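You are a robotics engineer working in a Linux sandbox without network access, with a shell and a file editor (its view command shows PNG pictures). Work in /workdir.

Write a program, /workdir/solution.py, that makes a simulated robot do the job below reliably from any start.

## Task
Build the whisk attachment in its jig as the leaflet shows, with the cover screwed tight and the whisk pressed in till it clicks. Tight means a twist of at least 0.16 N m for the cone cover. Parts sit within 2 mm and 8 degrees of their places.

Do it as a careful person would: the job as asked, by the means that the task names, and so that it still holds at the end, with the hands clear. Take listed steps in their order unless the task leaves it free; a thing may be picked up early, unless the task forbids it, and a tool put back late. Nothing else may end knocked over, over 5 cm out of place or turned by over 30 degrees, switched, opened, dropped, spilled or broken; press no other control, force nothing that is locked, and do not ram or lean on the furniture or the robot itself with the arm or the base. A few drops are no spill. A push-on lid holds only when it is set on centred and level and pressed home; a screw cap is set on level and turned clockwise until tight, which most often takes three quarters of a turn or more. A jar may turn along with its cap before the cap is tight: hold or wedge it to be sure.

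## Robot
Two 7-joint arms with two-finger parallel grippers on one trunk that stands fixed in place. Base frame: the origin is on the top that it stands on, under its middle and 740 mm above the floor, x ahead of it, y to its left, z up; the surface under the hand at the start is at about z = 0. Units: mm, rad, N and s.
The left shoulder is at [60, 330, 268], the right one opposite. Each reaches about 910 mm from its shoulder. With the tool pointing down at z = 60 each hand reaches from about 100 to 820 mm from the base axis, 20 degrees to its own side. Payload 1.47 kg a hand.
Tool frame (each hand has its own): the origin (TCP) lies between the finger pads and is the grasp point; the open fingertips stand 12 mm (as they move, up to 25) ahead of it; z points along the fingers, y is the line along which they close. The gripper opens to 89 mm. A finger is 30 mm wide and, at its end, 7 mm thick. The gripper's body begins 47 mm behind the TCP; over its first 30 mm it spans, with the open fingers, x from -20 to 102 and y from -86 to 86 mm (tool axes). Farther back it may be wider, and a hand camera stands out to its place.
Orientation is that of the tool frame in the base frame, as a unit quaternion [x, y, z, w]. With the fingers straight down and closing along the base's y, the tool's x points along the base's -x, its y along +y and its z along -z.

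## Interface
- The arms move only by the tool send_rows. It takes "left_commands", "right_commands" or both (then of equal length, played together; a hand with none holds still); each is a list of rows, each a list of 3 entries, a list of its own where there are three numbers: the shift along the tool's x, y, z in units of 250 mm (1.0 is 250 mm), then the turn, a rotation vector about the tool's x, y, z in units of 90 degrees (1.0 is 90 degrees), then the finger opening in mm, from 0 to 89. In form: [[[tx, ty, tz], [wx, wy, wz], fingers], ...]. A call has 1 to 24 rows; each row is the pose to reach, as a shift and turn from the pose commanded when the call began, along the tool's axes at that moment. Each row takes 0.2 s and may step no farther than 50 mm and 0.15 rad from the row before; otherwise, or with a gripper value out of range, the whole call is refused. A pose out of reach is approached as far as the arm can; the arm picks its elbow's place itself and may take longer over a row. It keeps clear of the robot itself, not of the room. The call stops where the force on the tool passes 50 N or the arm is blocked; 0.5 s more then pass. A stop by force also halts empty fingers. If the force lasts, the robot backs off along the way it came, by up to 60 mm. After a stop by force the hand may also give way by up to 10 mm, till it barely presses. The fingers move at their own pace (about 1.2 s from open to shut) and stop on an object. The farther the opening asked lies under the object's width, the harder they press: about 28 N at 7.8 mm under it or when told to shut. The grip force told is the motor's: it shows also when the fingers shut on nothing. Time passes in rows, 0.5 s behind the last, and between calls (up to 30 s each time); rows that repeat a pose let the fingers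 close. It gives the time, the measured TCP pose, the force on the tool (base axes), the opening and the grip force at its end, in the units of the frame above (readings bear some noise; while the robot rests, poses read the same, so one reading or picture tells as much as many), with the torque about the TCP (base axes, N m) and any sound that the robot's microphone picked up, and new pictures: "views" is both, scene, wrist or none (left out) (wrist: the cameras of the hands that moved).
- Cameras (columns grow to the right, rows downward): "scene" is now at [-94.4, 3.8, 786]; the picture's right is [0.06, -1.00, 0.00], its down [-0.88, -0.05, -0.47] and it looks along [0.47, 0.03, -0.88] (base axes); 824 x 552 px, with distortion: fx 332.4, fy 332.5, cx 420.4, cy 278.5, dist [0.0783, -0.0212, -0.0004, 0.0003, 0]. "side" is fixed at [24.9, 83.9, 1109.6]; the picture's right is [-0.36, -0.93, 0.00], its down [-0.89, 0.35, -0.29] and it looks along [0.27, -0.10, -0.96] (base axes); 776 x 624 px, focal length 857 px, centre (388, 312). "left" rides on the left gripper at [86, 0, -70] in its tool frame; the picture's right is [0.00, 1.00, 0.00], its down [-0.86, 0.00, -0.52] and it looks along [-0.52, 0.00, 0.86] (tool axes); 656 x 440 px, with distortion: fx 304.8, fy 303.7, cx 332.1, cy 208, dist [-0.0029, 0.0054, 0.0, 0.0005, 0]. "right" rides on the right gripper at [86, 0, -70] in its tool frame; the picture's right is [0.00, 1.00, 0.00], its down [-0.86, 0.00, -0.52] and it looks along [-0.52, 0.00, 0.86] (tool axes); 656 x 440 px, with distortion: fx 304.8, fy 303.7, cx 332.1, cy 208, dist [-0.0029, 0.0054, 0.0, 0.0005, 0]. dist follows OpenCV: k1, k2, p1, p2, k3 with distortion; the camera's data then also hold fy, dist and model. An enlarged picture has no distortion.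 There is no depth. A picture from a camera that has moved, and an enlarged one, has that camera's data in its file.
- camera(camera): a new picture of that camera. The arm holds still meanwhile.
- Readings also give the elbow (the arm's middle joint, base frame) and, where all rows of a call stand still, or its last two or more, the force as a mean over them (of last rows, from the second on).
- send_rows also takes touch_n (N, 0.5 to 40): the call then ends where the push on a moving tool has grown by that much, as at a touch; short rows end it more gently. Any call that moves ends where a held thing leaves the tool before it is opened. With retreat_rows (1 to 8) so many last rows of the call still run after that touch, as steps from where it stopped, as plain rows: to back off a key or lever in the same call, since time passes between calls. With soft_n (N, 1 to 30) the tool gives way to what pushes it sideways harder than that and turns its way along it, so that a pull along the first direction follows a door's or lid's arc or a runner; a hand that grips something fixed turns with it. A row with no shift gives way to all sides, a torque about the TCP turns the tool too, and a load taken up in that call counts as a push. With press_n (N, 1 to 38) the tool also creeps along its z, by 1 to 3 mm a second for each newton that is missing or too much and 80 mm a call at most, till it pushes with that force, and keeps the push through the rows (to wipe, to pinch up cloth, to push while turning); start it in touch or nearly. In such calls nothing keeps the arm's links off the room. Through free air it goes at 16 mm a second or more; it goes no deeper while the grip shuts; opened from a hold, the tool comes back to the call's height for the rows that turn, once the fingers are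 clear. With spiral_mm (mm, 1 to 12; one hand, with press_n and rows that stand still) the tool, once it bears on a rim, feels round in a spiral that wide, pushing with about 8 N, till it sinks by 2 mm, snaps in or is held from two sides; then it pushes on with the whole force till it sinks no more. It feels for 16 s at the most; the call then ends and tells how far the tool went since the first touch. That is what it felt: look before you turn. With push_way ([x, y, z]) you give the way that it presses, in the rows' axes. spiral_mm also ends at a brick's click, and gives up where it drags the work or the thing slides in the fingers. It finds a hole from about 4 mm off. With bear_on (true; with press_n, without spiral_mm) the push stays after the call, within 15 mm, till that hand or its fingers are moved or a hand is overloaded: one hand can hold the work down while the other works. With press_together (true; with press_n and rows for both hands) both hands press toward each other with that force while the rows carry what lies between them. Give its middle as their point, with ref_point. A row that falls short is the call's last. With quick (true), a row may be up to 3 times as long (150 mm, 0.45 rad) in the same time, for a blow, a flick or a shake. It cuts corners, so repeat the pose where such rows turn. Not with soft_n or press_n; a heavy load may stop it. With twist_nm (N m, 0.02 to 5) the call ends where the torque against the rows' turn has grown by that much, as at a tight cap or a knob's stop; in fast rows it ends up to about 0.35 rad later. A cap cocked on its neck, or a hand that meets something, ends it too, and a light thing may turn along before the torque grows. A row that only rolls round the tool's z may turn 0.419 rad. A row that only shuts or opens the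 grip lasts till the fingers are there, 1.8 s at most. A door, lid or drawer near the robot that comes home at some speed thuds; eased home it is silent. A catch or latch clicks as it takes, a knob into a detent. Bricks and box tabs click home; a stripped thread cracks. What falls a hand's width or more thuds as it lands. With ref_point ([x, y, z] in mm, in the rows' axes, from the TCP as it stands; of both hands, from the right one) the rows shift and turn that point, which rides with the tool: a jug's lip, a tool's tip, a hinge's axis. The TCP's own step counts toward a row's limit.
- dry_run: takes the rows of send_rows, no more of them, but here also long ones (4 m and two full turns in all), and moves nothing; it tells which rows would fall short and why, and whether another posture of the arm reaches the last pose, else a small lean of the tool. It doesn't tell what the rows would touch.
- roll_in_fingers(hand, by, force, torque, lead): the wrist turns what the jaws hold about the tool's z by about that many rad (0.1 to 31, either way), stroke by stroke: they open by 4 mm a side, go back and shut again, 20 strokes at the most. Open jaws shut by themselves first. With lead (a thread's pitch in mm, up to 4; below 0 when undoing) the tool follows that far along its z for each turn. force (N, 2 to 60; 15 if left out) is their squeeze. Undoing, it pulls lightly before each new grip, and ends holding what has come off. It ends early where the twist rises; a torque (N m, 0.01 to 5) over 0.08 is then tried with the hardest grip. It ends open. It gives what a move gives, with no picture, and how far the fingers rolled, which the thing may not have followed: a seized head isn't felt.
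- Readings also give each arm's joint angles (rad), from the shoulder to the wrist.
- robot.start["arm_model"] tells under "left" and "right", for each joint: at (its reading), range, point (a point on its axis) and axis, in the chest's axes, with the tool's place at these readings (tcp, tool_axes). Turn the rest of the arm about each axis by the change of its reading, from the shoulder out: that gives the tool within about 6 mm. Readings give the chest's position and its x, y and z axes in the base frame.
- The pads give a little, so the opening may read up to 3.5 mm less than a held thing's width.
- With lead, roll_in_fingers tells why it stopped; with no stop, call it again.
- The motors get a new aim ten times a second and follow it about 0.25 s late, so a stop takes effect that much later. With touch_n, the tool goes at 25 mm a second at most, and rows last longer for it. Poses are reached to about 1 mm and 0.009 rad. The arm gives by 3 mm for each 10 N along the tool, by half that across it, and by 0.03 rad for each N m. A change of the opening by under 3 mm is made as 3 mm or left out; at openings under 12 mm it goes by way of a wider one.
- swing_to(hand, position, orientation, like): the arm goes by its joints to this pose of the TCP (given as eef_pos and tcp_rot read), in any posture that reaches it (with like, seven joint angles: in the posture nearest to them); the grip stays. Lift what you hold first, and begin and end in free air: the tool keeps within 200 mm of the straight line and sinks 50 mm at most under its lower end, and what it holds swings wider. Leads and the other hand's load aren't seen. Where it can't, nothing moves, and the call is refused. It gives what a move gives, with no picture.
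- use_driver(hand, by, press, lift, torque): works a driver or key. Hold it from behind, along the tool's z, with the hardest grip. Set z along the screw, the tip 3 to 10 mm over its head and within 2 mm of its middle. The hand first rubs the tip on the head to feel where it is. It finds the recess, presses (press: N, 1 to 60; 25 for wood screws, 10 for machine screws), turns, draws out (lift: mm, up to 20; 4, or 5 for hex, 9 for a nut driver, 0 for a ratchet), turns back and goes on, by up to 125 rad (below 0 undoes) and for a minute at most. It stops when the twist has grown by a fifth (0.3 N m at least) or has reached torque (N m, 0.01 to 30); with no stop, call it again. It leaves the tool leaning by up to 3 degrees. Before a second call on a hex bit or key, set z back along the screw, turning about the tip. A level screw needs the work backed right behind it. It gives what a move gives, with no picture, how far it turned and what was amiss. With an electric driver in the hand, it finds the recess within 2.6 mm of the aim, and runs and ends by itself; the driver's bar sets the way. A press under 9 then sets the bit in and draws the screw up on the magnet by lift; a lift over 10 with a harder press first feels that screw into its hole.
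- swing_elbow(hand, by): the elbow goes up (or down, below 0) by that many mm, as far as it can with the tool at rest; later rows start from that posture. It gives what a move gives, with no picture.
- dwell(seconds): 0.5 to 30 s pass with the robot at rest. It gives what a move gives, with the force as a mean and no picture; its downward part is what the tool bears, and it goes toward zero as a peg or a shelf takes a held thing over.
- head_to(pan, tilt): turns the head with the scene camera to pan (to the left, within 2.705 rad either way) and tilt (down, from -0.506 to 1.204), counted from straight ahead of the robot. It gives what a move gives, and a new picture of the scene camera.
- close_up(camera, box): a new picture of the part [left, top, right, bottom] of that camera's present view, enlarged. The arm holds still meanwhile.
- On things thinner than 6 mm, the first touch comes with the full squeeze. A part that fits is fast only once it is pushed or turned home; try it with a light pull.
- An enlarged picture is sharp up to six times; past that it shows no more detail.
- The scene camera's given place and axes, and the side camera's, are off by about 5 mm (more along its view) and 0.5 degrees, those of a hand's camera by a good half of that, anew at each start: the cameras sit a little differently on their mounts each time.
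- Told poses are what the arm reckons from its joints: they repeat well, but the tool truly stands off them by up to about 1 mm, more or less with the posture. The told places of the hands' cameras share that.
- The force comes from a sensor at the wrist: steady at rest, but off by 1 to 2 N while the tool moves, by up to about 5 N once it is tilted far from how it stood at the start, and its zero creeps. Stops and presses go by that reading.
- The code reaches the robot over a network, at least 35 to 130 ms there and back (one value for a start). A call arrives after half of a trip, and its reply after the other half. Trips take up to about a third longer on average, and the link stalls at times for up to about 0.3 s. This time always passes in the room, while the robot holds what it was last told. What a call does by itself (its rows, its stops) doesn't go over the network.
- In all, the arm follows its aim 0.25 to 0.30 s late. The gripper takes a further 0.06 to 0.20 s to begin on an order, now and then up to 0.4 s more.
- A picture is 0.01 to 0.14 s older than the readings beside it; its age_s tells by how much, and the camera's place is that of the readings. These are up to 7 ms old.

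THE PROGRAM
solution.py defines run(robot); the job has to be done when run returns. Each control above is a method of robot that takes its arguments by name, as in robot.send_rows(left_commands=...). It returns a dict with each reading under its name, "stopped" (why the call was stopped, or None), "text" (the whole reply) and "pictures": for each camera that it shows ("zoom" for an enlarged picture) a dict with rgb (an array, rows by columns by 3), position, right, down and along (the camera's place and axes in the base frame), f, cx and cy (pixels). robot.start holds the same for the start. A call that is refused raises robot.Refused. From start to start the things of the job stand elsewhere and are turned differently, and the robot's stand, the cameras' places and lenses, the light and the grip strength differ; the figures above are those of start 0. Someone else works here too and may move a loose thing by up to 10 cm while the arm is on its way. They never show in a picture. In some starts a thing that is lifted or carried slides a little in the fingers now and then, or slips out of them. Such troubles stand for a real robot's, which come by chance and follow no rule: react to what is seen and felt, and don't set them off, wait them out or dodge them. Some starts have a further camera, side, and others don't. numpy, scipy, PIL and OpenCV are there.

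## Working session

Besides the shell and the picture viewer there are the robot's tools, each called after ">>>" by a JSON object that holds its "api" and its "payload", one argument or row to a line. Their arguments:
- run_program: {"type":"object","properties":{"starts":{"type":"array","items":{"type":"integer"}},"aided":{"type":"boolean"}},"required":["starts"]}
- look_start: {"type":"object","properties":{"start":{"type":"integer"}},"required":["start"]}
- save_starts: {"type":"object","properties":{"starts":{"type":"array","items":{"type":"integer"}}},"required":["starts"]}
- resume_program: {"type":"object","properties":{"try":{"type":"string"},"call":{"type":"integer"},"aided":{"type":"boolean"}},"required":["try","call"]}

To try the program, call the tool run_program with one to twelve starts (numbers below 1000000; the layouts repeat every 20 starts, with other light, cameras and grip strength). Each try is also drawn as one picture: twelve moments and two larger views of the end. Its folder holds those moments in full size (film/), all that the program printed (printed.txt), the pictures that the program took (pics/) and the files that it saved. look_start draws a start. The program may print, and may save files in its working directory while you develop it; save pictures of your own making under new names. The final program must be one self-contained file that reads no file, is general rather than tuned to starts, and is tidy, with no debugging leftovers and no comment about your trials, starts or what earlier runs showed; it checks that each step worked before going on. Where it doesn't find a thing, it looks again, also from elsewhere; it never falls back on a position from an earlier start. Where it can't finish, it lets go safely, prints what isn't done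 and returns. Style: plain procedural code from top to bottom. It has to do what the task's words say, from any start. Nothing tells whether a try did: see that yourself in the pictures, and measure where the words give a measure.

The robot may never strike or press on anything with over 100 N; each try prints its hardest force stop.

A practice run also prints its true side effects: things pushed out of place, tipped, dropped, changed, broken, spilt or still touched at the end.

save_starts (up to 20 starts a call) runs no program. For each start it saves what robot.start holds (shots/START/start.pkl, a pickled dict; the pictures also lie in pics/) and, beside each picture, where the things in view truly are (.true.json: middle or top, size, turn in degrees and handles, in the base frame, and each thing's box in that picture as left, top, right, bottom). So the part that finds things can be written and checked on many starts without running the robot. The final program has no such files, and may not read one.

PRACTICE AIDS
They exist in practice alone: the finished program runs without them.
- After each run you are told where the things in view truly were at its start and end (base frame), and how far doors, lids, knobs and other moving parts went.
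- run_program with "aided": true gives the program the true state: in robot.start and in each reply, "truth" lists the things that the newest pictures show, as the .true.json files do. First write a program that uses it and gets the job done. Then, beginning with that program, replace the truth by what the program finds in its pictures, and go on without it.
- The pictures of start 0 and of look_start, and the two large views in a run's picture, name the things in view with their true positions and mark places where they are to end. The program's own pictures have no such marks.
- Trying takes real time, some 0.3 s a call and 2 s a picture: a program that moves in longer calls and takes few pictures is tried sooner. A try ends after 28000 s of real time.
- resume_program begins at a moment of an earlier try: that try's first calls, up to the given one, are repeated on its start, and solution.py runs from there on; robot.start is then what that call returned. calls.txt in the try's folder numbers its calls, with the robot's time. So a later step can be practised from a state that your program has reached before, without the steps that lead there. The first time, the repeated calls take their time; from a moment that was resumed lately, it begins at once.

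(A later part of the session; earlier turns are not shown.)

```bash
cd /workdir && cat dev/src/50*.py
```

```text
# ---------------------------------------------------------------- finding things

MAP_CORNER = np.array([-40.0, -700.0])


def wide_view(robot, camera, whole, focal):
    """One large, sharp picture of what the camera faces, joined from six enlarged ones."""
    axes = np.stack([whole["right"], whole["down"], whole["along"]], 1)
    lens = np.array([[focal, 0, 1100], [0, focal, 500], [0, 0, 1.0]])
    canvas = np.zeros((1000, 2200, 3), np.uint8)
    for middle in [(x, y) for x in (0, -756, 756) for y in (-249, 249)]:
        corners = [whole["cx"], whole["cy"]] + whole["f"] / focal * (middle + np.outer([-1, 1], [406, 273]))
        box = np.clip(corners, 0, whole["rgb"].shape[1::-1]).ravel().tolist()
        tile = robot.close_up(camera=camera, box=box)["pictures"]["zoom"]
        rays = np.linalg.inv([[tile["f"], 0, tile["cx"] - 0.5], [0, tile["f"], tile["cy"] - 0.5], [0, 0, 1]])
        warp = lens @ axes.T @ np.stack([tile["right"], tile["down"], tile["along"]], 1) @ rays
        piece = cv2.warpPerspective(tile["rgb"], warp, canvas.shape[1::-1], borderMode=cv2.BORDER_REPLICATE)
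        inside = cv2.warpPerspective(np.ones(tile["rgb"].shape[:2], np.uint8), warp, canvas.shape[1::-1]) > 0
        shared = inside & (canvas.min(2) > 30) & (canvas.max(2) < 170)
        gain = np.median(canvas[shared] / (piece[shared] + 0.1), 0) if shared.sum() > 500 else 1
        fresh = inside & (canvas.max(2) == 0)
        canvas[fresh] = np.clip(piece[fresh] * gain, 1, 255)
    return make_view(dict(whole, rgb=canvas, f=focal, fy=focal, cx=1100.5, cy=500.5))


def bench_map(view):
    """The picture laid flat on the bench, a millimetre to the pixel, as the log of each colour over the bench's,
    and where it shows anything.  Rows count x and columns y from MAP_CORNER."""
    x, y = np.mgrid[:840, :1400] + MAP_CORNER[:, None, None]
    pixels = project(view, np.dstack([x, y, np.full(x.shape, 3.0)]))
    shown = within(view, pixels)
    flat = np.log(sample(cv2.blur(view["rgb"], (2, 2)), pixels + 0.5).astype(np.float32) + 6)
    view["bench"] = np.median(flat[shown & (x > 80) & (x < 560) & (np.abs(y) < 420)], 0)
    return (flat - view["bench"]) * shown[..., None], np.uint8(shown)


def map_cells(points):
    return np.int32(np.round(np.asarray(points)[:, :2] - MAP_CORNER))[:, ::-1]


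def disc_kernel(size):
    return cv2.getStructuringElement(cv2.MORPH_ELLIPSE, (size, size))


def quartered(image):
    return cv2.resize(image, None, fx=0.25, fy=0.25, interpolation=cv2.INTER_AREA)


def whiteness(flat):
    return np.clip((flat.mean(2) - 0.22) / 0.15, 0, 1) * (np.ptp(flat, axis=2) < 0.3)


def best_rectangle(mask, depth, width):
    """(score, level pose) of the rectangle that the mask fills most while it leaves the band round it empty."""
    small, found = quartered(mask), []
    x, y = 4.0 * np.mgrid[-30:31, -30:31]
    for turn in np.radians(np.r_[-87:91:3]):
        beyond = np.maximum(np.abs(x * np.cos(turn) + y * np.sin(turn)) - depth / 2,
                            np.abs(y * np.cos(turn) - x * np.sin(turn)) - width / 2)
        inner, band = beyond < 0, (beyond >= 0) & (beyond < 20)
        scores = cv2.filter2D(small, -1, inner / inner.sum() - band / band.sum(), borderType=cv2.BORDER_CONSTANT)
        _, score, _, (column, row) = cv2.minMaxLoc(scores)
        found.append((score, (np.r_[MAP_CORNER + 4 * np.array([row, column]) + 1.5, 0], spin(turn))))
    return max(found, key=first)


def cover_up(mask, view, pose, depth, width, height):
    """Blanks the place in the map that a box standing at the pose takes up."""
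    corners = np.array([(x * depth / 2, y * width / 2, z) for x in (-1, 1) for y in (-1, 1) for z in (0, height)])
    corners = on_plane(view, project(view, corners @ pose[1].T + np.r_[pose[0][:2], 0]), 3)
    cv2.fillConvexPoly(mask, cv2.convexHull(map_cells(corners)), 0)


def find_jig(view):
    """The jig is a white plate with a blue ring."""
    flat, _ = bench_map(view)
    blue = np.clip((flat[..., 2] - flat[..., 0] - 0.4) / 0.2, 0, 1)
    near_blue = cv2.dilate(cv2.blur(blue, (9, 9)), np.ones((91, 91)))
    _, pose = best_rectangle(np.maximum(whiteness(flat), blue) * near_blue, 99, 125)
    tries = [match(view, "jig", (pose[0] + [-3, 0, PLATE_TOP], pose[1] @ spin(turn)), 12)
             for turn in np.linspace(-0.07, 0.07, 7)]
    pose, share = fit(view, "jig", max(tries, key=first)[1])
    if share < 0.4:
        raise Trouble("the jig isn't in sight")
    return pose


def leaflet_discs(view, outline):
    """The leaflet leans back from its foot: the side of its outline that faces the camera most."""
    corners = cv2.approxPolyDP(cv2.convexHull(outline), 12, True)[:, 0, ::-1] + MAP_CORNER
    sides = []
    for a, b in zip(corners, np.roll(corners, 1, 0)):
        inward = (b - a)[::-1] * [1, -1]
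        inward = inward * np.sign(inward @ (corners.mean(0) - a))
        sides.append((inward @ (a - view["eye"][:2]), (a + b) / 2, bearing_of(inward)))
    _, foot, turn = max(sides, key=first)
    depth, aside = ((outline[:, 0, ::-1] + MAP_CORNER - foot) @ spin(turn)[:2, :2]).T
    middle = (aside[depth < 18].min() + aside[depth < 18].max()) / 2
    spots = np.array([(x, middle + y, 0) for x in range(2, 200, 12) for y in np.linspace(-206, 206, 36)])
    return np.c_[(spots @ spin(turn).T)[:, :2] + foot, np.full(len(spots), 9), np.minimum(2 * spots[:, 0] + 12, 270)]


def find_furniture(view, jig):
    """The discs that stand for the jig, the whisk holder and the leaflet; the map; where in it parts may show."""
    flat, free = bench_map(view)
    white, blocks = whiteness(flat), [jig_discs(jig)]
    cover_up(free, view, jig, 101, 129, PLATE_TOP)
    cover_up(free, view, jig, 62, 62, stack_top())
    cover_up(free, view, (np.array([34, 0, 0]), np.eye(3)), 148, 72, 0)
    cover_up(free, view, (np.zeros(3), np.eye(3)), 90, 120, 0)
    score, holder = best_rectangle(white * free, 68, 132)
    if score > 0.6:
        holder = (on_plane(view, project(view, holder[0]), 6) * [1, 1, 0], holder[1])
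        blocks.append(slab(holder, 64, 134, 17))
        cover_up(free, view, holder, 68, 138, 16)
    solid = cv2.morphologyEx(np.uint8(white * free > 0.5), cv2.MORPH_CLOSE, np.ones((7, 7)))
    cv2.drawContours(solid, cv2.findContours(solid, cv2.RETR_EXTERNAL, cv2.CHAIN_APPROX_SIMPLE)[0], -1, 1, -1)
    solid = cv2.morphologyEx(solid, cv2.MORPH_OPEN, disc_kernel(31))
    for outline in cv2.findContours(solid, cv2.RETR_EXTERNAL, cv2.CHAIN_APPROX_SIMPLE)[0]:
        if cv2.contourArea(outline) > 20000:
            cv2.drawContours(free, [outline], -1, 0, -1)
            cv2.drawContours(free, [outline], -1, 0, 9)
            if outline[:, 0, 1].max() + MAP_CORNER[0] > 500:
                blocks.append(leaflet_discs(view, outline))
    return np.vstack(blocks), flat, free


def blots(flat, free):
    """(middle, half its extent) of each patch of the map that stands out from the bench.  Thin shadows and broad
    areas don't count, and long patches come in pieces."""
    ground = np.uint8(np.clip(quartered(flat * free[..., None]) * 100 + 128, 0, 255))
    odd = flat - cv2.resize(cv2.medianBlur(ground, 31), flat.shape[1::-1]) / 100 + 1.28
    dark = cv2.morphologyEx(np.uint8(odd.mean(2) < -0.27) * free, cv2.MORPH_OPEN, disc_kernel(5))
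    vivid = np.uint8((odd.mean(2) > 0.27) | (np.ptp(odd, axis=2) > 0.25)) * free
    odd = cv2.morphologyEx(dark | cv2.morphologyEx(vivid, cv2.MORPH_OPEN, np.ones((2, 2))), cv2.MORPH_CLOSE, disc_kernel(7))
    odd = cv2.morphologyEx(odd, cv2.MORPH_TOPHAT, np.ones((111, 111)))
    count, labels, stats, _ = cv2.connectedComponentsWithStats(odd)
    pieces = [np.float32(np.argwhere(labels[top:top + height, left:left + width] == label) + [top, left] + MAP_CORNER)
              for label, (left, top, width, height, area) in enumerate(stats) if label and area > 40]
    found = []
    while pieces:
        points = pieces.pop()
        middle, half = cv2.minEnclosingCircle(points)
        if half > 52:
            beyond = (points - middle) @ np.linalg.svd(points - middle, full_matrices=False)[2][0] > 0
            pieces += [points[beyond], points[~beyond]]
        elif len(points) > 40 and middle[0] > 15 and np.linalg.norm(middle) < 800:
            found.append((np.r_[middle, 3], half))
    return found


def merit_of(view, name, pose):
    """About 1 where the part truly is: by its edges, by its colour and, from afar, by the plain bench round it."""
    part, edges = PARTS[name], seen_edges(view, name, pose)
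    if len(edges) < 25:
        return 0.0
    pixels, size = edge_normals(view, edges, pose)[0], pixels_per_mm(view, pose[0])
    hull = cv2.convexHull(np.int32(np.round(pixels)))
    left, top = np.maximum(hull.min((0, 1)) - int(5 * size), 0)
    right, bottom = hull.max((0, 1)) + int(5 * size)
    shades = np.log(view["rgb"][top:bottom, left:right] + 6.0) - view["bench"]
    shades = np.dstack([shades.mean(2), shades[..., 0] - shades[..., 1], shades[..., 2] - shades[..., 1]])
    outside = cv2.fillConvexPoly(np.ones(shades.shape[:2], np.uint8), hull - [left, top], 0)
    outside = cv2.distanceTransform(outside, cv2.DIST_L2, 3) / size
    inner, band = shades[outside == 0], shades[(outside > 2) & (outside < 4.5)]
    colour = np.r_[np.percentile(inner[:, 0], 75), inner[:, 1:].mean(0)]
    spread = np.r_[0.3, 0.03 + 0.15 * np.abs(part["colour"][1:]).max() * np.ones(2)]
    merit = agreement(view, name, pose).mean() / part["usual"][not upright(pose)]
    if "fingers" not in view:
        crowded = np.sum((band[:, 0] > 0.35) | (np.abs(band[:, 1:]).max(1) > 0.25)) / max(len(band), 1)
        merit = min(merit, 1.1) - 0.8 * crowded
    return merit - 0.03 * np.sum(((colour - part["colour"]) / spread) ** 2)


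def search(view, name, spot, radius, slant):
    """(merit, pose): where within radius mm of the spot the part agrees best with the picture at this slant."""
    poses = turned_round(resting(name, spot, 0, slant), PARTS[name]["folds"], 6)
    if abs(slant) != QUARTER:
        poses = [resting(name, spot, turn, slant) for turn in np.arange(0, TURN, TURN / (8 if slant > 1 else 24))]
    _, pose = max((match(view, name, pose, radius) for pose in poses), key=first)
    merit = merit_of(view, name, pose)
    if merit > 0.25:
        pose, _ = locate(view, name, pose, 2)
        merit = merit_of(view, name, pose)
    return merit, pose


def search_closely(view, name, spots, radius):
    """(merit, pose) of the part near one of the spots in a hand's picture, be it standing, propped up or fallen."""
    view["bench"] = np.log(np.median(view["rgb"][:len(view["rgb"]) * 2 // 3:4, ::4], (0, 1)) + 6)
    twins = [thing["pose"][0] for thing in state["fitted"] if PARTS[thing["name"]]["folds"] == 12]
    tries = [(0.0, resting(name, spots[0], 0, QUARTER))]
    for slants in ([QUARTER], [QUARTER - 0.33] + PARTS[name]["slants"]):
        tries += [search(view, name, spot, radius, slant) for spot in spots for slant in slants]
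        tries = [(merit, pose) for merit, pose in tries
                 if name != "planet" or all(np.linalg.norm(pose[0][:2] - twin[:2]) > 5 for twin in twins) or not merit]
        if max(tries, key=first)[0] > 0.95 and all(spot[2] == 0 for spot in spots):
            return max(tries, key=first)
    for _, pose in sorted(tries, key=first)[-3:]:
        for reach in (2.5, 1.5):
            pose, _ = fit(view, name, pose, rise=4, lean=0.1, reach=reach)
        tries.append((merit_of(view, name, pose) - 0.03, pose))
    return max(tries, key=first)


def lying_whisk(spot, turn, twist, blocks):
    """The pose of the whisk with its middle over spot, its balloon on the bench and its ferrule on what lies there."""
    steps, way = np.arange(0, 46, 3.0), spin(turn)[:2, 0]
    under = np.where(gaps(spot[:2] + np.outer(steps - 79.5, way), blocks) < -1, blocks[:, 3], 0).max(1)
    slant = np.min((21.5 - np.minimum(under, 17) - np.where(steps < 10, 2.5, 7)) / (125 - steps))
    position, rotation = resting("whisk", spot, turn, slant)
    return np.r_[position[:2], 21.5 - 125 * slant], rotation @ spin(twist)


def search_whisk(view, spot, turn, blocks):
    """(merit, pose) of the whisk that lies roughly with its middle over spot and its balloon that way."""
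    for radius, turns, twists in ((18, np.linspace(-0.16, 0.16, 9), 3), (7, np.linspace(-0.03, 0.03, 5), 7)):
        score, pose = max((match(view, "whisk", lying_whisk(spot, turn + more, twist, blocks), radius, 1.6)
                           for more in turns for twist in np.arange(twists) * TURN / 8 / twists), key=first)
        spot, turn = middle_of("whisk", pose), bearing_of(pose[1][:, 2])
    return score / PARTS["whisk"]["usual"], pose


def whisk_hints(view, flat, free):
    """(middle, turn) for the places of the map where most fine edges run as the whisk's wires would."""
    shown = cv2.circle(cv2.dilate(free, np.ones((41, 41))), map_cells([state["jig"][0]])[0].tolist(), 95, 1, -1)
    field = edge_field(dict(image=cv2.GaussianBlur(flat * 80, (0, 0), 0.7)), 1)[0] * shown[..., None]
    field = cv2.GaussianBlur(quartered(field), (0, 0), 0.7)
    edges, turns, scores = part_edges("whisk", np.array([-900.0, 0, 80]), True), np.arange(36) * TURN / 36, []
    for turn in turns:
        rows, columns = (spin(turn)[:2, :2] @ [edges[:, 2] - 79.5, edges[:, 1]] / 4 + 23.5).astype(int)
        kernel = np.zeros((47, 47, 2), np.float32)
        np.add.at(kernel, (rows, columns), doubled((spin(turn)[:2, :2] @ [edges[:, 5], edges[:, 4]]).T * [1, -1]))
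        scores.append(sum(cv2.filter2D(field[..., k], -1, kernel[..., k], borderType=cv2.BORDER_CONSTANT)
                          for k in (0, 1)))
    scores, hints = np.array(scores), []
    for _ in range(8):
        k, row, column = np.unravel_index(scores.argmax(), scores.shape)
        middle = np.r_[MAP_CORNER + 4 * np.array([row, column]) + 1.5, 3]
        ferrule, balloon = (on_plane(view, project(view, middle + way * spin(turns[k])[:, 0]), z)
                            for way, z in ((-45, 10), (45, 22)))
        hints.append(((ferrule + balloon) / 2, bearing_of(balloon - ferrule)))
        scores[np.arange(k - 3, k + 4) % 36, max(row - 12, 0):row + 13, max(column - 12, 0):column + 13] = 0
    return hints


def loose_ones(name):
    return [thing for thing in state["loose"] if thing["name"] == name]


def missing_parts():
    names = ORDER[len(state["fitted"]):]
    for thing in state["loose"]:
        names.remove(thing["name"])
    return names


def vacant(own):
    """Whether these discs keep off the robot, the leaflet, the jig's middle and the loose things.  The whisk's wires
    may pass over them."""
    blocks = [discs(thing["name"], thing["pose"]) for thing in state["loose"] if thing["name"] != "whisk"]
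    blocks += [[[*along(thing["pose"], height)[:2], 1, 0] for height in range(10, 46, 5)]
               for thing in state["loose"] if thing["name"] == "whisk"]
    blocks += [state["furniture"][state["furniture"][:, 3] > 60], [*state["jig"][0][:2], 30, 0]]
    return apart(own, np.vstack(blocks)) > -3 and trunk_room(own) > 2


def doubt(name, spot, radius):
    """What speaks against a place where the part was looked for in vain."""
    return 0.35 * sum(other == name and np.linalg.norm((place - spot)[:2]) < radius
                      for other, place in state["looked in vain"])


def note_parts(view, flat, free):
    """Adds the missing parts that the picture shows to the loose things: first standing ones, then fallen ones."""
    for spot, turn in whisk_hints(view, flat, free) if "whisk" in missing_parts() else []:
        merit, pose = search_whisk(view, spot, turn, obstacles())
        if merit > 0.8:
            state["loose"].append(dict(name="whisk", pose=pose))
            break
    spots, tries = blots(flat, free), []
    for fallen, least in ((False, 0.75), (True, 0.5)):
        spots = [(spot, half) for spot, half in spots if half > 36 or vacant(np.array([[*spot[:2], 7, 0]]))]
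        for name in sorted(set(missing_parts()) - {"whisk"}):
            part = PARTS[name]
            for spot, half in spots:
                middle = on_plane(view, project(view, spot), part["height"] / 2) * [1, 1, 0]
                for slant in (part["slants"] if fallen else [QUARTER]) if half > 0.55 * part["radius"] else []:
                    merit, pose = search(view, name, middle, max(half - part["radius"], 0) + 8, slant)
                    tries.append((merit - doubt(name, middle, half + 15), name, pose))
        for merit, name, pose in sorted(tries, key=lambda found: -found[0] - PARTS[found[1]]["radius"] / 100):
            if merit > least and name in missing_parts() and vacant(discs(name, pose)):
                state["loose"].append(dict(name=name, pose=pose))


def calibrate(robot, hand, jig):
    """Looks at the jig from several sides to learn how the hand's camera sits.  Gives the jig as this hand has it."""
    views, poses = [], []
    nearest = azimuth(hand, jig[0]) + SIDE[hand] * np.radians(25)
    for turn, back, height in ((0, 10, 170), (0, 30, 105), (1.1, 30, 105), (2.2, 30, 105)):
        yaw = nearest + SIDE[hand] * turn
        travel(robot, hand, np.r_[jig[0] + spin(yaw) @ [back, 0, height], yaw, 0], OPEN, rest=3)
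        views.append(hand_view(robot, hand, jig[0], 78))
        pose, share = locate(views[-1], "jig", jig, 25 if not poses else 10, rise=5)
        pose, share = fit(views[-1], "jig", pose, rise=5, lean=0.01, reach=4)
        if share < 0.4:
            raise Trouble("the jig isn't where it was seen")
        poses.append(pose)
        jig = (np.r_[pose[0][:2], PLATE_TOP], spin(heading(pose[1])))
    start = unknown = np.r_[np.zeros(6), jig[0][:2], heading(jig[1])]
    marks = []
    for view, pose in zip(views, poses):
        edges = seen_edges(view, "jig", pose)
        marks.append((view, edges[:, :3]) + snap(view, edges, pose, 2))

    def misses(trial):
        return np.concatenate([
            weight * ((project(remounted(view, trial[:6]), points @ spin(trial[8]).T + [*trial[6:8], PLATE_TOP])
                       - found) * normals).sum(1) for view, points, found, normals, weight in marks])

    for soft in (8, 4, 2, 1, 1):
        unknown = solve(misses, start, [3, 3, 3, 0.003, 0.003, 0.003, 20, 20, 0.2], unknown, soft)
    state[hand]["mount"] = state[hand]["mount"] + unknown[:6]
    return np.r_[unknown[6:8], PLATE_TOP], spin(unknown[8])


def look_closely(robot, name, centre):
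    """Looks from two sides for a part that may have fallen on something near centre.  Says whether it was found."""
    hand, blocks = nearer_hand(centre), obstacles()
    spots = [floor_at(centre + [x, y, 0], blocks) for x in range(-60, 61, 30) for y in range(-60, 61, 30)]
    spots = [spot for spot in spots if spot[2] < 70]
    park(robot, OTHER[hand])
    for yaw in easy_yaw(hand, centre) + SIDE[hand] * np.array([0, 1.7]):
        pose = lifted_clear(hand, np.r_[(centre + spin(yaw) @ [50, 0, 0])[:2], 150, yaw, 0], OPEN, 30)
        if arm_room(hand, pose) < 20:
            continue
        travel(robot, hand, pose, OPEN, rest=3)
        view = hand_view(robot, hand, np.r_[centre[:2], 15], 80)
        view["solids"] = [(thing["name"], thing["pose"]) for thing in state["fitted"] if thing["name"] in ("cup", "cover")]
        merit, found = search_closely(view, name, spots, 20)
        if merit - doubt(name, middle_of(name, found), 20) > 0.65:
            state["loose"].append(dict(name=name, pose=found))
            return True
    return False


def look_around(robot, name):
    """Looks for a part with the hands' cameras where the head's can't see: by the mast, the arms and the jig.
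    Says whether it was found."""
    jig = state["jig"][0]
    for x, y, yaw in ((230, 60, 3.3), (jig[0] + 40, 170, 1.2), (300, 470, 3.0), (jig[0] - 40, 400, 0.6)):
        for hand, side in SIDE.items():
            park(robot, OTHER[hand])
            pose = lifted_clear(hand, np.array([x, side * y, 250, side * yaw, 0]), OPEN, 30)
            pose[3] = side * np.clip(yaw, side * azimuth(hand, pose) + 0.3, 9)
            travel(robot, hand, pose, OPEN, rest=3)
            view = wide_view(robot, hand, robot.camera(camera=hand)["pictures"][hand], 1100)
            view = remounted(view, state[hand]["mount"])
            note_parts(view, *bench_map(view))
            if loose_ones(name):
                return True
    return False


def survey(robot):
    """Looks over the bench and notes where everything is.  The first time it also measures the jig with both hands."""
    for hand in SIDE:
        park(robot, hand, FOLDED)
    pan = state["pan"]
    view = wide_view(robot, "scene", robot.head_to(pan=pan, tilt=1.09)["pictures"]["scene"], 1400)
    for hand in SIDE:
        park(robot, hand, READY)
    if state["jig"] is None:
        state["pan"] = 0.2 - 0.4 * (pan > 0)
        seen = find_jig(view)
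        state["furniture"] = find_furniture(view, seen)[0]
        for hand in SIDE:
            park(robot, OTHER[hand])
            state[hand]["jig"] = calibrate(robot, hand, seen)
        state.update(jig=state["right"]["jig"], head_error=state["right"]["jig"][0] - seen[0], pan=pan)
    view["eye"] = view["eye"] + state["head_error"] * [1, 1, 0]
    state["furniture"], flat, free = find_furniture(view, state["jig"])
    plain = cv2.medianBlur(free * np.uint8((np.abs(flat.mean(2)) < 0.4) & (np.ptp(flat, axis=2) < 0.2)), 5)
    state.update(loose=[], plain=cv2.distanceTransform(plain, cv2.DIST_L2, 3))
    note_parts(view, flat, free)
    state["surveyed"] = True
```

```bash
cd /workdir && sed -n 1,290p dev/src/60*.py
```

```text
# ---------------------------------------------------------------- taking things and putting them down

STEEPEST_LEAN = 1.2


def held_pose(hand):
    """Where the held part is now."""
    (position, axes), (offset, rotation) = measured_frame(hand), state[hand]["held"]["pose"]
    return position + axes @ offset, axes @ rotation


def note_held(hand, name, pose):
    position, axes = measured_frame(hand)
    state[hand]["held"] = dict(name=name, pose=((pose[0] - position) @ axes, axes.T @ pose[1]))


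def carrying(hand, position, yaw, lean):
    """The hand's pose that brings the middle of the held part's underside to position."""
    pose = np.array([0, 0, 0, yaw, lean])
    return np.r_[position - tool_axes(pose) @ state[hand]["held"]["pose"][0], yaw, lean]


def upright_lean(hand):
    """The lean at which the held part stands upright."""
    axis = state[hand]["held"]["pose"][1][:, 2]
    return np.arctan2(axis[0], -axis[2])


def sideways_yaws(hand, point):
    """Yaws at which the wrist stays high while the fingers lean far over."""
    return azimuth(hand, point) + SIDE[hand] * np.radians([115, 95, 75, 135])


def whisk_yaws(hand):
    """The yaws at which this hand has room to hold the whisk upright over the jig."""
    spot = state["jig"][0]
    poses = [np.r_[spot + spin(yaw) @ [20, 0, 100], yaw, 1.45] for yaw in sideways_yaws(hand, spot)]
    return [pose[3] for pose in poses
            if arm_room(hand, pose) > 20 and clearance(hand_points(pose, 40), state["furniture"]) > 20]


def grasp_pose(thing, waist, yaw, lean, blocks):
    """Where the hand takes the thing, and how far it had to keep over that for the bench and what lies low on it.
    A fallen thing is taken at the fingers' far edge, so that it can be set on its foot."""
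    (height, width), pose = waist, np.array([0, 0, 0, yaw, lean])
    point, tip = along(thing["pose"], height), tip_reach(width)
    if upright(thing["pose"]):
        pad = [np.clip(-30 * lean, -13, 10), 0, tip]
    elif thing["name"] == "whisk":
        pad = [-4, 0, tip - 4 - width / 5]
    else:
        pad = [min(height, 11) - 15, 0, tip - min(7, 2 + width / 5)]
    pose[:3] = point - tool_axes(pose) @ pad
    low = blocks[blocks[:, 3] < point[2] + 1]
    lift = max(0, lift_needed(np.vstack([hand_points(pose, width + more) for more in (0, 14)]), low, 1) + 1.4)
    return raised(pose, lift), lift


def most_lift(thing, width):
    """How far over the best grasp the fingers still hold the thing."""
    return 2.5 if upright(thing["pose"]) else min(6, width / 5) + 2 * (thing["name"] == "whisk")


def grasp_choices(thing):
    """The ways to take the thing, the best first."""
    name, axis, choices = thing["name"], thing["pose"][1][:, 2], []
    waists = [(PARTS[name]["hold"], PARTS[name]["width"])] if upright(thing["pose"]) else PARTS[name]["waists"]
    leans = {0: 0, -0.2: 60, -0.4: 65, 0.4: 70, -0.7: 75, 0.7: 80, 0.95: 90, 1.2: 95}
    if not upright(thing["pose"]) and name != "whisk":
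        leans = {-0.45: 0, -0.3: 20, -0.15: 40, 0: 60, 0.4: 150, 0.8: 200}
    for (rank, waist), hand in itertools.product(enumerate(waists), SIDE):
        spot, width, blocks = along(thing["pose"], waist[0]), waist[1], obstacles(but=thing)
        blocks = blocks[gaps(spot[None], blocks)[0] < 260]
        toll = (np.linalg.norm(spot[:2] - SHOULDER[hand]) / 10 + 40 * rank ** 2
                + 150 * (name == "whisk" and not whisk_yaws(hand)))
        yaws = wrist_yaws(hand, spot, azimuth(nearer_hand(spot), spot), TURN / 20)
        if askew(thing["pose"]):
            yaws = wrist_yaws(hand, spot, bearing_of(-axis), TURN / 2)
        for yaw, (lean, price) in itertools.product(yaws, leans.items()):
            pose, lift = grasp_pose(thing, waist, yaw, lean, blocks)
            room, backwards = arm_room(hand, pose), lying(thing["pose"]) and spin(yaw)[:, 0] @ axis > 0
            if room < 0 or lift > most_lift(thing, width):
                continue
            for opening, squeeze in ((width + 14, 0), (width + 7, 10)):
                gap = min(clearance(hand_points(pose, wide), blocks) for wide in (opening, width))
                cost = (toll + price + squeeze + 4 * max(0, 10 - gap) + 500 * (gap < 1.5) + max(0, 40 - room)
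                        + 200 * backwards + 4 * abs(yaw - easy_yaw(hand, state["jig"][0])))
                choices.append(dict(cost=cost, gap=gap, hand=hand, pose=pose, opening=opening, waist=waist))
    return sorted(choices, key=lambda choice: choice["cost"])


def choose_grasp(robot, thing):
    refused = []
    for choice in grasp_choices(thing):
        hand, pose = choice["hand"], choice["pose"]
        if len(refused) < 60 and not any(other == hand and np.abs(tried - pose).max() < 0.1 for other, tried in refused):
            park(robot, OTHER[hand])
            if in_reach(robot, hand, pose, choice["opening"]):
                return hand, pose, choice["opening"], choice["waist"]
            refused.append((hand, pose))
    state["looked in vain"].append((thing["name"], middle_of(thing["name"], thing["pose"])))
    raise Trouble(f"no hand reaches the {thing['name']}")


def part_view(robot, hand, name, pose, margin):
    """A picture from the hand of the place where a part should be, with the fitted parts that may hide it."""
    part = PARTS[name]
    span = min(part["height"], 90)
    view = hand_view(robot, hand, along(pose, span / 2), part["radius"] + 0.3 * span + margin)
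    view["solids"] = [(thing["name"], thing["pose"]) for thing in state["fitted"] if thing["pose"] is not pose
                      and np.linalg.norm(thing["pose"][0][:2] - pose[0][:2]) < 80]
    return view


def inspect(robot, hand, thing):
    """Measures the loose thing from close by, standing or not."""
    name, spot = thing["name"], middle_of(thing["name"], thing["pose"])
    view = part_view(robot, hand, name, thing["pose"], 14)
    if name == "whisk":
        merit, pose = search_whisk(view, spot, bearing_of(thing["pose"][1][:, 2]), obstacles(but=thing))
        pose, _ = fit(view, name, pose, rise=1, lean=0.01)
    else:
        floor = spot[2] - middle_of(name, resting(name, 0 * spot, 0, QUARTER - tilt(thing["pose"][1])))[2]
        merit, pose = search_closely(view, name, [np.r_[spot[:2], floor * (floor > 3)]], 14)
    if merit < 0.5:
        state["looked in vain"].append((name, spot))
        raise Trouble(f"the {name} isn't where it was seen")
    thing["pose"] = pose


def grip(robot, hand, name, found, height, width):
    """Shuts the fingers on the part, which they draw into their middle."""
    send(robot, hand, still(PARTS[name].get("grip", SHUT)))
    if not width - 4 < reading(hand, "width") < width + 8:
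        let_go(robot, hand)
        raise Trouble(f"the fingers didn't shut on the {name}")
    position, axes = measured_frame(hand)
    note_held(hand, name, (found[0] + axes[:, 1] * ((position - along(found, height)) @ axes[:, 1]), found[1]))


def let_go(robot, hand):
    """Opens the fingers a little and lifts them off."""
    state[hand]["held"] = None
    send(robot, hand, still(min(reading(hand, "width") + 4.5, OPEN)))
    move(robot, hand, [raised(here(hand), 8)], step=8)
    send(robot, hand, still(min(reading(hand, "width") + 5, OPEN), 1))


def take(robot, thing):
    """Takes the loose thing, after a look from close by.  Gives the hand that holds it."""
    name = thing["name"]
    for _ in range(3):
        hand, pose, opening, waist = choose_grasp(robot, thing)
        top, before = discs(name, thing["pose"])[:, 3].max(), thing["pose"][1][:, 2]
        hover = raised(pose, top + 24 - hand_points(pose, opening)[:, 2].min())
        travel(robot, hand, lifted_clear(hand, hover, opening, 10), opening)
        inspect(robot, hand, thing)
        axis, blocks = thing["pose"][1][:, 2], obstacles(but=thing)
        turn = askew(thing["pose"]) * wrap(bearing_of(-axis) - pose[3], TURN / 2)
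        pose, lift = grasp_pose(thing, waist, pose[3] + turn, pose[4], blocks)
        if (axis @ before > 0.93 and abs(turn) < 0.4 and lift < most_lift(thing, waist[1]) + 1
                and clearance(hand_points(pose, opening), blocks) > 0):
            break
    else:
        raise Trouble(f"the fingers have no room at the {name}")
    near = raised(pose, min(top, pose[2] + 10) + 5 - hand_points(pose, opening)[:, 2].min())
    near = lifted_clear(hand, near, opening, 3)
    stopped = (move(robot, hand, [np.r_[pose[:2], here(hand)[2] - 8, pose[3:]], near], step=20)
               or move(robot, hand, [pose], step=5, touch_n=4))
    if stopped and here(hand)[2] > pose[2] + 2:
        raise Trouble(f"the fingers met something on the way to the {name}")
    grip(robot, hand, name, thing["pose"], *waist)
    state["loose"] = [other for other in state["loose"] if other is not thing]
    return hand


def check_held(robot, hand):
    """Measures how the part sits in the fingers, where it may have slid or tipped."""
    name, guess = state[hand]["held"]["name"], held_pose(hand)
    part, across = PARTS[name], measured_frame(hand)[1][:, 1]
    view = dict(part_view(robot, hand, name, guess, 7), solids=[])
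    squeeze = ("grip" in part) * (1 - (reading(hand, "width") + 0.35) / part["width"])
    squash = np.eye(3) - squeeze * np.outer(across, across)
    rise, tries = 0.6 if name in ("seal", "whisk") else 2, []
    for tip in (0, -0.2, 0.2, -0.45, 0.45):
        position, rotation = nudged(guess, np.r_[0, 0, 0, tip * across], min(part["height"] / 2, 26))
        pose, share = locate(view, name, (position, squash @ rotation), 8 if tries else 4, rise, 0.03)
        tries.append((share, pose))
        if share > (0.55 if name == "whisk" else 0.68):
            break
    share, (position, rotation) = max(tries, key=first)
    if share < 0.45:
        raise Trouble(f"the {name} isn't to be seen in the fingers")
    u, _, v = np.linalg.svd(np.linalg.inv(squash) @ rotation)
    note_held(hand, name, (position, u @ v))
    if name == "whisk":
        offset, rotation = state[hand]["held"]["pose"]
        level = Rotation.align_vectors([rotation[:, 2] * [1, 0, 1]], [rotation[:, 2]])[0].as_matrix()
        state[hand]["held"]["pose"] = (offset * [1, 0, 1], level @ rotation)


def free_place(robot, hand):
    """The hand's pose for setting the held part down near by, clear of all else and as upright as can be.
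    The whisk stays lying; what was taken from its far end is turned round."""
    held, blocks, jig = state[hand]["held"], obstacles(), state["jig"][0]
    width, lean = reading(hand, "width"), upright_lean(hand)
    backwards = -2.2 < lean < -0.8
    if held["name"] == "whisk":
        lean -= np.sign(lean) * (QUARTER - 0.125)
    else:
        lean = 0 if backwards else min(lean + TURN * (lean < -0.8), STEEPEST_LEAN)
    wanted = SHOULDER[OTHER[hand]] if held["name"] == "whisk" and not whisk_yaws(hand) else here(hand)[:2]
    spots = [np.array([x, y, 0.0]) for x in range(160, 580, 25) for y in range(-475, 500, 25)]
    spots.sort(key=lambda spot: np.linalg.norm(spot[:2] - wanted) + 0.5 * np.linalg.norm(spot - jig))
    for margin, room in ((40, 75), (22, 40)):
        for spot in spots:
            for yaw in sideways_yaws(hand, spot)[1:3] + SIDE[hand] * np.pi * backwards:
                pose = carrying(hand, spot, yaw, lean)
                rotation = tool_axes(pose) @ held["pose"][1]
                own = discs(held["name"], (spot, rotation))
                columns, rows = np.clip(map_cells(own), 0, [1399, 839]).T
                if (state["plain"][rows, columns] - own[:, 2]).min() < 8 or apart(own, blocks) < margin:
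                    continue
                pose = raised(pose, -hand_points(pose, width, held)[:, 2].min())
                if (min(arm_room(hand, pose), arm_room(hand, np.r_[spot[:2], 40, yaw, 0])) > room
                        and trunk_room(hand_points(pose, width, held)) > margin
                        and clearance(hand_points(pose, width + 10), blocks) > margin / 2
                        and in_reach(robot, hand, pose, state[hand]["opening"])):
                    return pose
    raise Trouble(f"there is no room to put the {held['name']} down")


def put_down(robot, hand):
    """Sets the held part down on a free piece of the bench."""
    name = state[hand]["held"]["name"]
    move(robot, hand, [lifted_clear(hand, here(hand), reading(hand, "width"), 6)], step=6)
    goal = free_place(robot, hand)
    travel(robot, hand, raised(goal, 14))
    move(robot, hand, [raised(goal, -4)], step=2.5, touch_n=3)
    pose = held_pose(hand)
    spot, turn = middle_of(name, pose), bearing_of(pose[1][:, 2])
    let_go(robot, hand)
    if name == "whisk":
        pose = lying_whisk(spot, turn, 0, obstacles())
    else:
        pose = resting(name, spot * [1, 1, 0], turn, QUARTER if pose[1][2, 2] > 0.6 else 0)
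    state["loose"].append(dict(name=name, pose=pose))


# ---------------------------------------------------------------- fitting the parts

THREAD_LEAD = 3.0
TIGHT = 0.23


def last_fitted(name):
    return [thing for thing in state["fitted"] if thing["name"] == name][-1]


def mates(name):
    """The fitted parts that a part's place is told from."""
    names = {"cup": [], "bush": ["cup"], "sun pinion": ["bush"], "carrier": ["bush"],
             "planet": ["sun pinion", "carrier"], "ring gear": ["planet"], "spindle": ["planet"]}.get(name, ["spindle"])
    return [thing for thing in state["fitted"] if thing["name"] in names]


def measure_mates(robot, hand):
    """Measures anew, in one picture, what the held part is to go on."""
    held = state[hand]["held"]
    things, jig = mates(held["name"]), state[hand]["jig"]
    if not things:
        view = dict(hand_view(robot, hand, jig[0], 70), solids=[(held["name"], held_pose(hand))])
        pose, share = locate(view, "jig", jig, 2)
        state[hand]["jig"] = pose if share > 0.5 else jig
        return
    top = along(things[0]["pose"], PARTS[things[0]["name"]]["height"] * 0.7)
    view = hand_view(robot, hand, np.r_[jig[0][:2], top[2]], 34)
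    for thing in things:
        view["solids"] = [(other["name"], other["pose"]) for other in state["fitted"] if other is not thing]
        view["solids"].append((held["name"], held_pose(hand)))
        guess = (np.r_[thing["pose"][0][:2], PARTS[thing["name"]]["seat"]], spin(heading(thing["pose"][1])))
        pose, share = locate(view, thing["name"], guess, 3, rise=1.5)
        if share > 0.35:
            thing["pose"] = pose


def mean_angle(angles, folds):
    return np.angle(np.exp(1j * folds * np.array(angles)).sum()) / folds
```

```bash
cd /workdir && sed -n 291,600p dev/src/60*.py; cat dev/src/70*.py
```

```text
def place_of(hand, name):
    """Where the part goes: the middle of its underside, and the heading it needs (None, if any will do)."""
    jig, seat = state[hand]["jig"], PARTS[name]["seat"]
    if name == "cup":
        return np.r_[jig[0][:2], seat], heading(jig[1]) + QUARTER
    poses = [thing["pose"] for thing in mates(name)]
    if name == "planet":
        sun, carrier = poses
        taken = [thing["pose"][0][:2] for thing in state["fitted"] if thing["name"] == "planet"]
        pins = [(carrier[0] + carrier[1] @ spot)[:2] for spot in PIN_SPOTS]
        pin = min((pin for pin in pins if all(np.linalg.norm(pin - spot) > 8 for spot in taken)),
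                  key=lambda pin: abs(wrap(bearing_of(pin - carrier[0][:2]) - heading(jig[1]) - 1)))
        return np.r_[pin, seat], 2 * bearing_of(pin - sun[0][:2]) - heading(sun[1]) + TURN / 24
    middle = np.mean([along(pose, PARTS[thing["name"]]["height"]) for pose, thing in zip(poses, mates(name))], 0)
    angles = [bearing_of(pose[0] - middle) for pose in poses]
    turn = None
    if name == "ring gear":
        turn = mean_angle([angle + (heading(pose[1]) - angle) / 3 for angle, pose in zip(angles, poses)], 36)
    if name == "spindle":
        turn = mean_angle(angles, 3)
    return np.r_[middle[:2], seat], turn


def fitting_yaw(hand, name, spot, turn, near):
    """The hand's yaw for fitting the held part, as near as can be to the given one."""
    if turn is None:
        return near
    now = heading(tool_axes([0, 0, 0, 0, upright_lean(hand)]) @ state[hand]["held"]["pose"][1])
    yaws = wrist_yaws(hand, spot, turn - now, TURN / PARTS[name]["folds"])
    if name == "planet":
        slant = np.abs(wrap(yaws - bearing_of(spot - last_fitted("carrier")["pose"][0]), TURN / 2))
        yaws = yaws[np.abs(slant - np.radians(50)) <= np.radians(15.1)]
    return yaws[np.abs(yaws - near).argmin()]


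def line_up(robot, hand, turned):
    """Brings the held part beside its place, measures both, and takes it over the place.  The hand stands so much
    turned from its easiest yaw.  Gives its pose with the part seated."""
    name, width = state[hand]["held"]["name"], reading(hand, "width")
    spot, turn = place_of(hand, name)
    yaw = fitting_yaw(hand, name, spot, turn, easy_yaw(hand, spot) + SIDE[hand] * turned)
    back = spin(yaw) @ [max(35, PARTS[name]["radius"] + 16), 0, 0]
    look = carrying(hand, np.r_[spot[:2], stack_top() + 12] + back, yaw, 0)
    travel(robot, hand, lifted_clear(hand, look, width, 6))
    check_held(robot, hand)
    if abs(upright_lean(hand)) > 0.2:
        raise Trouble(f"the {name} has tipped in the fingers")
    measure_mates(robot, hand)
    spot, turn = place_of(hand, name)
    lean = upright_lean(hand) if abs(upright_lean(hand)) > 0.06 else 0
    seated = carrying(hand, spot, fitting_yaw(hand, name, spot, turn, yaw), lean)
    over = raised(seated, stack_top() + 4 - spot[2])
    stopped = move(robot, hand, [np.r_[over[:2], here(hand)[2], over[3:]], over], step=20, rest=2)
    if stopped:
        raise Trouble(stopped)
    return seated


def lower(robot, hand, seated):
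    """Lowers the held part into its place, feeling for the way in where it catches.  Says whether it went in."""
    part = PARTS[state[hand]["held"]["name"]]
    goal = raised(seated, part.get("release", part["seat"] - 1.5) - part["seat"])
    depth = seated[2] + part.get("release", part.get("thread", part["seat"])) - part["seat"] + 1.8
    move(robot, hand, [goal], step=3, touch_n=7)
    if here(hand)[2] > depth:
        send(robot, hand, still(state[hand]["opening"], 4), press_n=8, spiral_mm=2)
    if here(hand)[2] > depth:
        move(robot, hand, [np.r_[here(hand)[:2], goal[2:]]], step=3, touch_n=7)
    return here(hand)[2] <= depth


def look_at_fitted(robot, hand, name, pose):
    """Looks with the empty hand, from a second side if need be, for the part at this pose on the jig.
    Gives where it is (None, if it isn't there) and whether that is its place."""
    top, seen = max(stack_top(), pose[0][2] + PARTS[name]["height"]), None
    nearest = here(hand)[3] if np.linalg.norm(here(hand)[:2] - pose[0][:2]) < 60 else easy_yaw(hand, pose[0])
    for yaw in (nearest, nearest + np.sign(easy_yaw(hand, pose[0]) + SIDE[hand] - nearest)):
        look = np.r_[pose[0][:2], top + 40, yaw, 0] + np.r_[spin(yaw) @ [38, 0, 0], 0, 0]
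        if np.linalg.norm(here(hand)[:2] - pose[0][:2]) < 60:
            move(robot, hand, [raised(here(hand), look[2] - here(hand)[2]), look], step=25, rest=2)
        else:
            travel(robot, hand, look, OPEN)
        view = part_view(robot, hand, name, pose, 6)
        for rise in (0, 5):
            found, share = locate(view, name, (pose[0] + rise * UP, pose[1]), 3, rise=3, lean=0.03)
            if share > 0.5 and abs(found[0][2] - pose[0][2] - 0.6) < 2 and tilt(found[1]) < 0.11:
                return found, True
            if share > 0.6:
                seen = found
    return seen, False


def press_seal(robot, hand):
    """Pushes the seal down the spindle with a fingertip on either side of it."""
    seal, spindle, opening = PARTS["seal"], last_fitted("spindle"), 14.5
    home = np.r_[along(spindle["pose"], PARTS["spindle"]["height"])[:2],
                 seal["seat"] + seal["height"] + tip_reach(opening), here(hand)[3], 0]
    move(robot, hand, [raised(here(hand), home[2] + 17 - here(hand)[2])], step=10)
    move(robot, hand, [raised(home, 17)], opening, rest=3)
    move(robot, hand, [raised(home, -2.5)], step=2, touch_n=10)
    move(robot, hand, [raised(here(hand), 10)], step=5)
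    send(robot, hand, still(30))


def fit_part(robot, hand):
    """Fits the held part and checks that it sits; where it doesn't, it is taken up and tried from another side."""
    name = state[hand]["held"]["name"]
    part = PARTS[name]
    for turned in (0, 0.7, -0.6, 1.4):
        seated = line_up(robot, hand, turned)
        if lower(robot, hand, seated):
            released, (position, rotation) = here(hand), held_pose(hand)
            height = position[2] if name == "cover" else part["seat"]
            let_go(robot, hand)
            if name == "seal":
                press_seal(robot, hand)
            found, sits = look_at_fitted(robot, hand, name, (np.r_[position[:2], height], spin(heading(rotation))))
            if sits:
                state["fitted"].append(dict(name=name, pose=found))
                return
            if found is None:
                raise Trouble(f"the {name} isn't in its place")
            again = np.r_[found[0] + released[:3] - position, released[3:]]
            move(robot, hand, [np.r_[again[:2], here(hand)[2], again[3:]]], part["width"] + 7, step=20, rest=2)
            move(robot, hand, [again], step=4, touch_n=3)
            grip(robot, hand, name, found, part["hold"], part["width"])
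        move(robot, hand, [lifted_clear(hand, here(hand), reading(hand, "width"), 6)], step=5)
    raise Trouble(f"the {name} doesn't go in")


def sits_already(robot, name):
    """Whether a part that isn't on the bench has got into its place."""
    hand = nearer_hand(state["jig"][0])
    spot, turn = place_of(hand, name)
    park(robot, OTHER[hand])
    found, sits = look_at_fitted(robot, hand, name, (np.r_[spot[:2], PARTS[name].get("thread", spot[2])], spin(turn or 0)))
    if sits:
        state["fitted"].append(dict(name=name, pose=found))
    return sits


def twist_on(robot, hand, zero):
    """Turns the held cover on in small steps while the twist is rising.  Says whether it got tight."""
    for _ in range(5):
        roll(robot, hand, 0.08, 0.04, SHUT, press_n=5)
        if reading(hand, "wrist_torque")[2] - zero >= TIGHT:
            return True
    return False


def screw_cover(robot):
    """Turns the cover clockwise, stroke by stroke, until it is tight, and looks whether it is down."""
    hand = min(SIDE, key=lambda hand: np.linalg.norm(here(hand)[:2] - state["jig"][0][:2]))
    cover, part = last_fitted("cover"), PARTS["cover"]
    spot, opening, tight = cover["pose"][0], part["width"] + 9, False
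    start = azimuth(hand, spot) + np.radians(168 * SIDE[hand] + 145)
    park(robot, OTHER[hand])
    for stroke in range(8):
        height = max(part["seat"], part["thread"] - THREAD_LEAD * state["turned"] / TURN)
        pose = np.r_[spot[:2], height + part["hold"] + tip_reach(part["width"]), start, 0]
        if stroke:
            move(robot, hand, [np.r_[pose[:3], here(hand)[3], 0]], opening)
            roll(robot, hand, here(hand)[3] - start, 0.41, opening)
        else:
            travel(robot, hand, raised(pose, 50), opening)
        if move(robot, hand, [pose], step=5, touch_n=4, rest=1) and here(hand)[2] > pose[2] + 2:
            raise Trouble("the fingers met something on the way to the cover")
        zero = reading(hand, "wrist_torque")[2]
        send(robot, hand, still(SHUT))
        angle, rate = (5.0, 0.4) if state["turned"] < 6 else (3.5, 0.15)
        stopped = roll(robot, hand, angle, rate, SHUT, press_n=5, twist_nm=0.15)
        tight = (stopped or reading(hand, "wrist_torque")[2] - zero > 0.1) and twist_on(robot, hand, zero)
        state["turned"] += start - here(hand)[3]
        send(robot, hand, still(opening))
        if tight:
            break
    found, sits = look_at_fitted(robot, hand, "cover", (np.r_[spot[:2], part["seat"]], np.eye(3)))
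    if not (tight and sits):
        raise Trouble("the cover isn't screwed down tight")
    cover["pose"], state["tight"] = found, True


def press(robot, hand, force):
    """Pushes straight down with that force.  Says whether a click was heard."""
    way = (-UP @ measured_frame(hand)[1]).tolist()
    send(robot, hand, still(state[hand]["opening"], 6), press_n=force, push_way=way)
    return any(sound in str(state["readings"].get("heard")) for sound in ("snap", "click"))


def insert_whisk(robot, hand):
    """Stands the held whisk in the spindle and presses on it until it clicks, or slides in the fingers."""
    spot = place_of(hand, "whisk")[0]
    for yaw in whisk_yaws(hand):
        beside = np.r_[spot[:2], stack_top() + 10] + spin(yaw) @ [45, 55 * SIDE[hand], 0]
        look = carrying(hand, beside, yaw, upright_lean(hand))
        if in_reach(robot, hand, look, SHUT):
            break
    else:
        raise Trouble("the hand can't hold the whisk over the spindle")
    for _ in range(3):
        travel(robot, hand, look)
        check_held(robot, hand)
        if not 1.1 < upright_lean(hand) < 1.7:
            raise Trouble("the whisk has tipped in the fingers")
        measure_mates(robot, hand)
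        seated = carrying(hand, place_of(hand, "whisk")[0], yaw, upright_lean(hand))
        move(robot, hand, [raised(seated, 22), raised(seated, 15)], step=20, rest=2)
        move(robot, hand, [raised(seated, -4)], step=2, touch_n=3)
        if here(hand)[2] > seated[2] + 5:
            way = (-UP @ measured_frame(hand)[1]).tolist()
            send(robot, hand, still(SHUT, 4), press_n=8, spiral_mm=3, push_way=way)
            move(robot, hand, [np.r_[here(hand)[:2], seated[2] - 4, seated[3:]]], step=2, touch_n=3)
        if here(hand)[2] < seated[2] + 5:
            break
        move(robot, hand, [raised(here(hand), 12)], step=4)
    else:
        raise Trouble("the whisk doesn't go in")
    touching, (position, rotation) = here(hand), held_pose(hand)
    for force in (14, 20, 23, 26, 30):
        state["clicked"] = press(robot, hand, force)
        if state["clicked"] or here(hand)[2] < touching[2] - 4:
            break
    pose = (np.r_[position[:2], PARTS["whisk"]["seat"]], spin(heading(rotation)))
    state["fitted"].append(dict(name="whisk", pose=pose))
    state[hand]["held"] = None
    move(robot, hand, [np.r_[touching[:2], here(hand)[2] + 1, touching[3:]]], 40, rest=3)
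    move(robot, hand, [here(hand) - np.r_[75 * tool_axes(here(hand))[:, 2], 0, 0]], step=15, rest=2)
    found, share = locate(part_view(robot, hand, "whisk", pose, 4), "whisk", pose, 3, rise=3, lean=0.03)
    if share < 0.5 or abs(found[0][2] - pose[0][2]) > 4 or tilt(found[1]) > 0.12:
        state["fitted"].pop()
        state["clicked"] = False
        raise Trouble("the whisk doesn't stand in the spindle")
    last_fitted("whisk")["pose"] = found


def press_whisk_from_above(robot):
    """Takes the top of the whisk's balloon between the fingertips and presses on it until it clicks."""
    hand = min(SIDE, key=lambda hand: np.linalg.norm(here(hand)[:2] - state["jig"][0][:2]))
    spot = place_of(hand, "whisk")[0]
    top = np.r_[spot + UP * (PARTS["whisk"]["height"] + tip_reach(16)), easy_yaw(hand, spot), 0]
    park(robot, OTHER[hand])
    travel(robot, hand, raised(top, 15), 16)
    move(robot, hand, [raised(top, -12)], step=2, touch_n=3)
    state["clicked"] = any(press(robot, hand, force) for force in (14, 22, 28, 34))
    move(robot, hand, [raised(top, 25)], step=5)
    if not state["clicked"]:
        raise Trouble("the whisk didn't click")


# ---------------------------------------------------------------- the job

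MOST_TROUBLES = 14


def begin(robot):
    state.clear()
    state.update({"readings": robot.start, "jig": None, "pan": 0.0, "furniture": np.zeros((0, 4)), "loose": [],
                  "fitted": [], "looked in vain": [], "surveyed": False, "whisk moved": False, "turned": 0.0,
                  "lost at": None, "tight": False, "clicked": False})
    for hand in SIDE:
        picture = robot.start["pictures"][hand]
        state[hand] = dict(yaw=0.0, opening=OPEN, mount=np.zeros(6), jig=None, held=None,
                           size=np.array(picture["rgb"].shape[1::-1], float),
                           lens=dict(focal=np.full(2, picture["f"]), centre=np.array([picture["cx"], picture["cy"]])))


def in_the_way(thing):
    """A loose thing that has to be put aside before this one is taken, if there is one."""
    others = [(other, discs(other["name"], other["pose"])) for other in state["loose"] if other is not thing]
    own = discs(thing["name"], thing["pose"])
    for other, blocks in others:
        if apart(blocks, np.array([[*state["jig"][0][:2], 58, 0]])) < 0:
            return other
        if other["name"] == "whisk" and apart(blocks, own) < 15:
            return other
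    choices = grasp_choices(thing)
    if others and (not choices or choices[0]["gap"] < 1.5):
        gap, nearest = min(((apart(blocks, own), other) for other, blocks in others), key=first)
        return nearest if gap < 40 else None
    return None


def seek(robot, name):
    """Looks for a part that the head's camera didn't show: in its place, where it was lost, on the jig, all round,
    and under the whisk."""
    if state["lost at"] is not None and name != "whisk":
        if sits_already(robot, name) or any(look_closely(robot, name, centre)
                                            for centre in (state["lost at"], state["jig"][0])):
            return
    if look_around(robot, name):
        return
    if state["whisk moved"] or not loose_ones("whisk"):
        raise Trouble(f"the {name} is nowhere to be seen")
    put_down(robot, take(robot, loose_ones("whisk")[0]))
    state.update({"whisk moved": True, "surveyed": False})


def next_part(robot, name):
    """Fits the next part, or sets down anew what is in its way or wasn't taken as fitting needs."""
    thing = min(loose_ones(name), key=lambda thing: np.linalg.norm(thing["pose"][0] - state["jig"][0]))
    blocker = in_the_way(thing)
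    hand = take(robot, blocker or thing)
    lean = upright_lean(hand)
    if not blocker and name != "whisk" and abs(lean) < 0.12:
        fit_part(robot, hand)
    elif not blocker and name == "whisk" and 1.3 < lean < 1.65 and reading(hand, "width") < 20 and whisk_yaws(hand):
        insert_whisk(robot, hand)
    else:
        put_down(robot, hand)


def next_step(robot):
    for hand in SIDE:
        if state[hand]["held"]:
            put_down(robot, hand)
    if not state["surveyed"]:
        survey(robot)
    if len(state["fitted"]) > ORDER.index("cover") and not state["tight"]:
        screw_cover(robot)
    elif len(state["fitted"]) == len(ORDER):
        press_whisk_from_above(robot)
    elif loose_ones(ORDER[len(state["fitted"])]):
        next_part(robot, ORDER[len(state["fitted"])])
    else:
        seek(robot, ORDER[len(state["fitted"])])


def finish(robot):
    """Lets go of what a hand still holds, takes both hands clear and says what isn't done."""
    for hand in SIDE:
        try:
            if state[hand]["held"]:
                put_down(robot, hand)
        except (Trouble, robot.Refused):
            move(robot, hand, [raised(here(hand), -here(hand)[2])], step=8, touch_n=3)
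            let_go(robot, hand)
        try:
            park(robot, hand)
        except (Trouble, robot.Refused) as trouble:
            print(f"The {hand} hand isn't parked: {trouble}")
    undone = ([f"fit the {name}" for name in ORDER[len(state["fitted"]):]]
              + ["screw the cover tight"] * (not state["tight"]) + ["click the whisk in"] * (not state["clicked"]))
    print("Not done: " + ", ".join(undone) if undone else "Done: the cover is tight and the whisk has clicked in.")


def work(robot):
    troubles = 0
    for _ in range(60):
        if state["clicked"] or troubles == MOST_TROUBLES:
            break
        try:
            next_step(robot)
        except (Trouble, robot.Refused) as trouble:
            print(f"Looking again: {trouble}")
            troubles += 1
            state["surveyed"] = False
            if state["lost at"] is None and state["jig"]:
                state["lost at"] = state["jig"][0]
    finish(robot)


def run(robot):
    begin(robot)
    work(robot)
```

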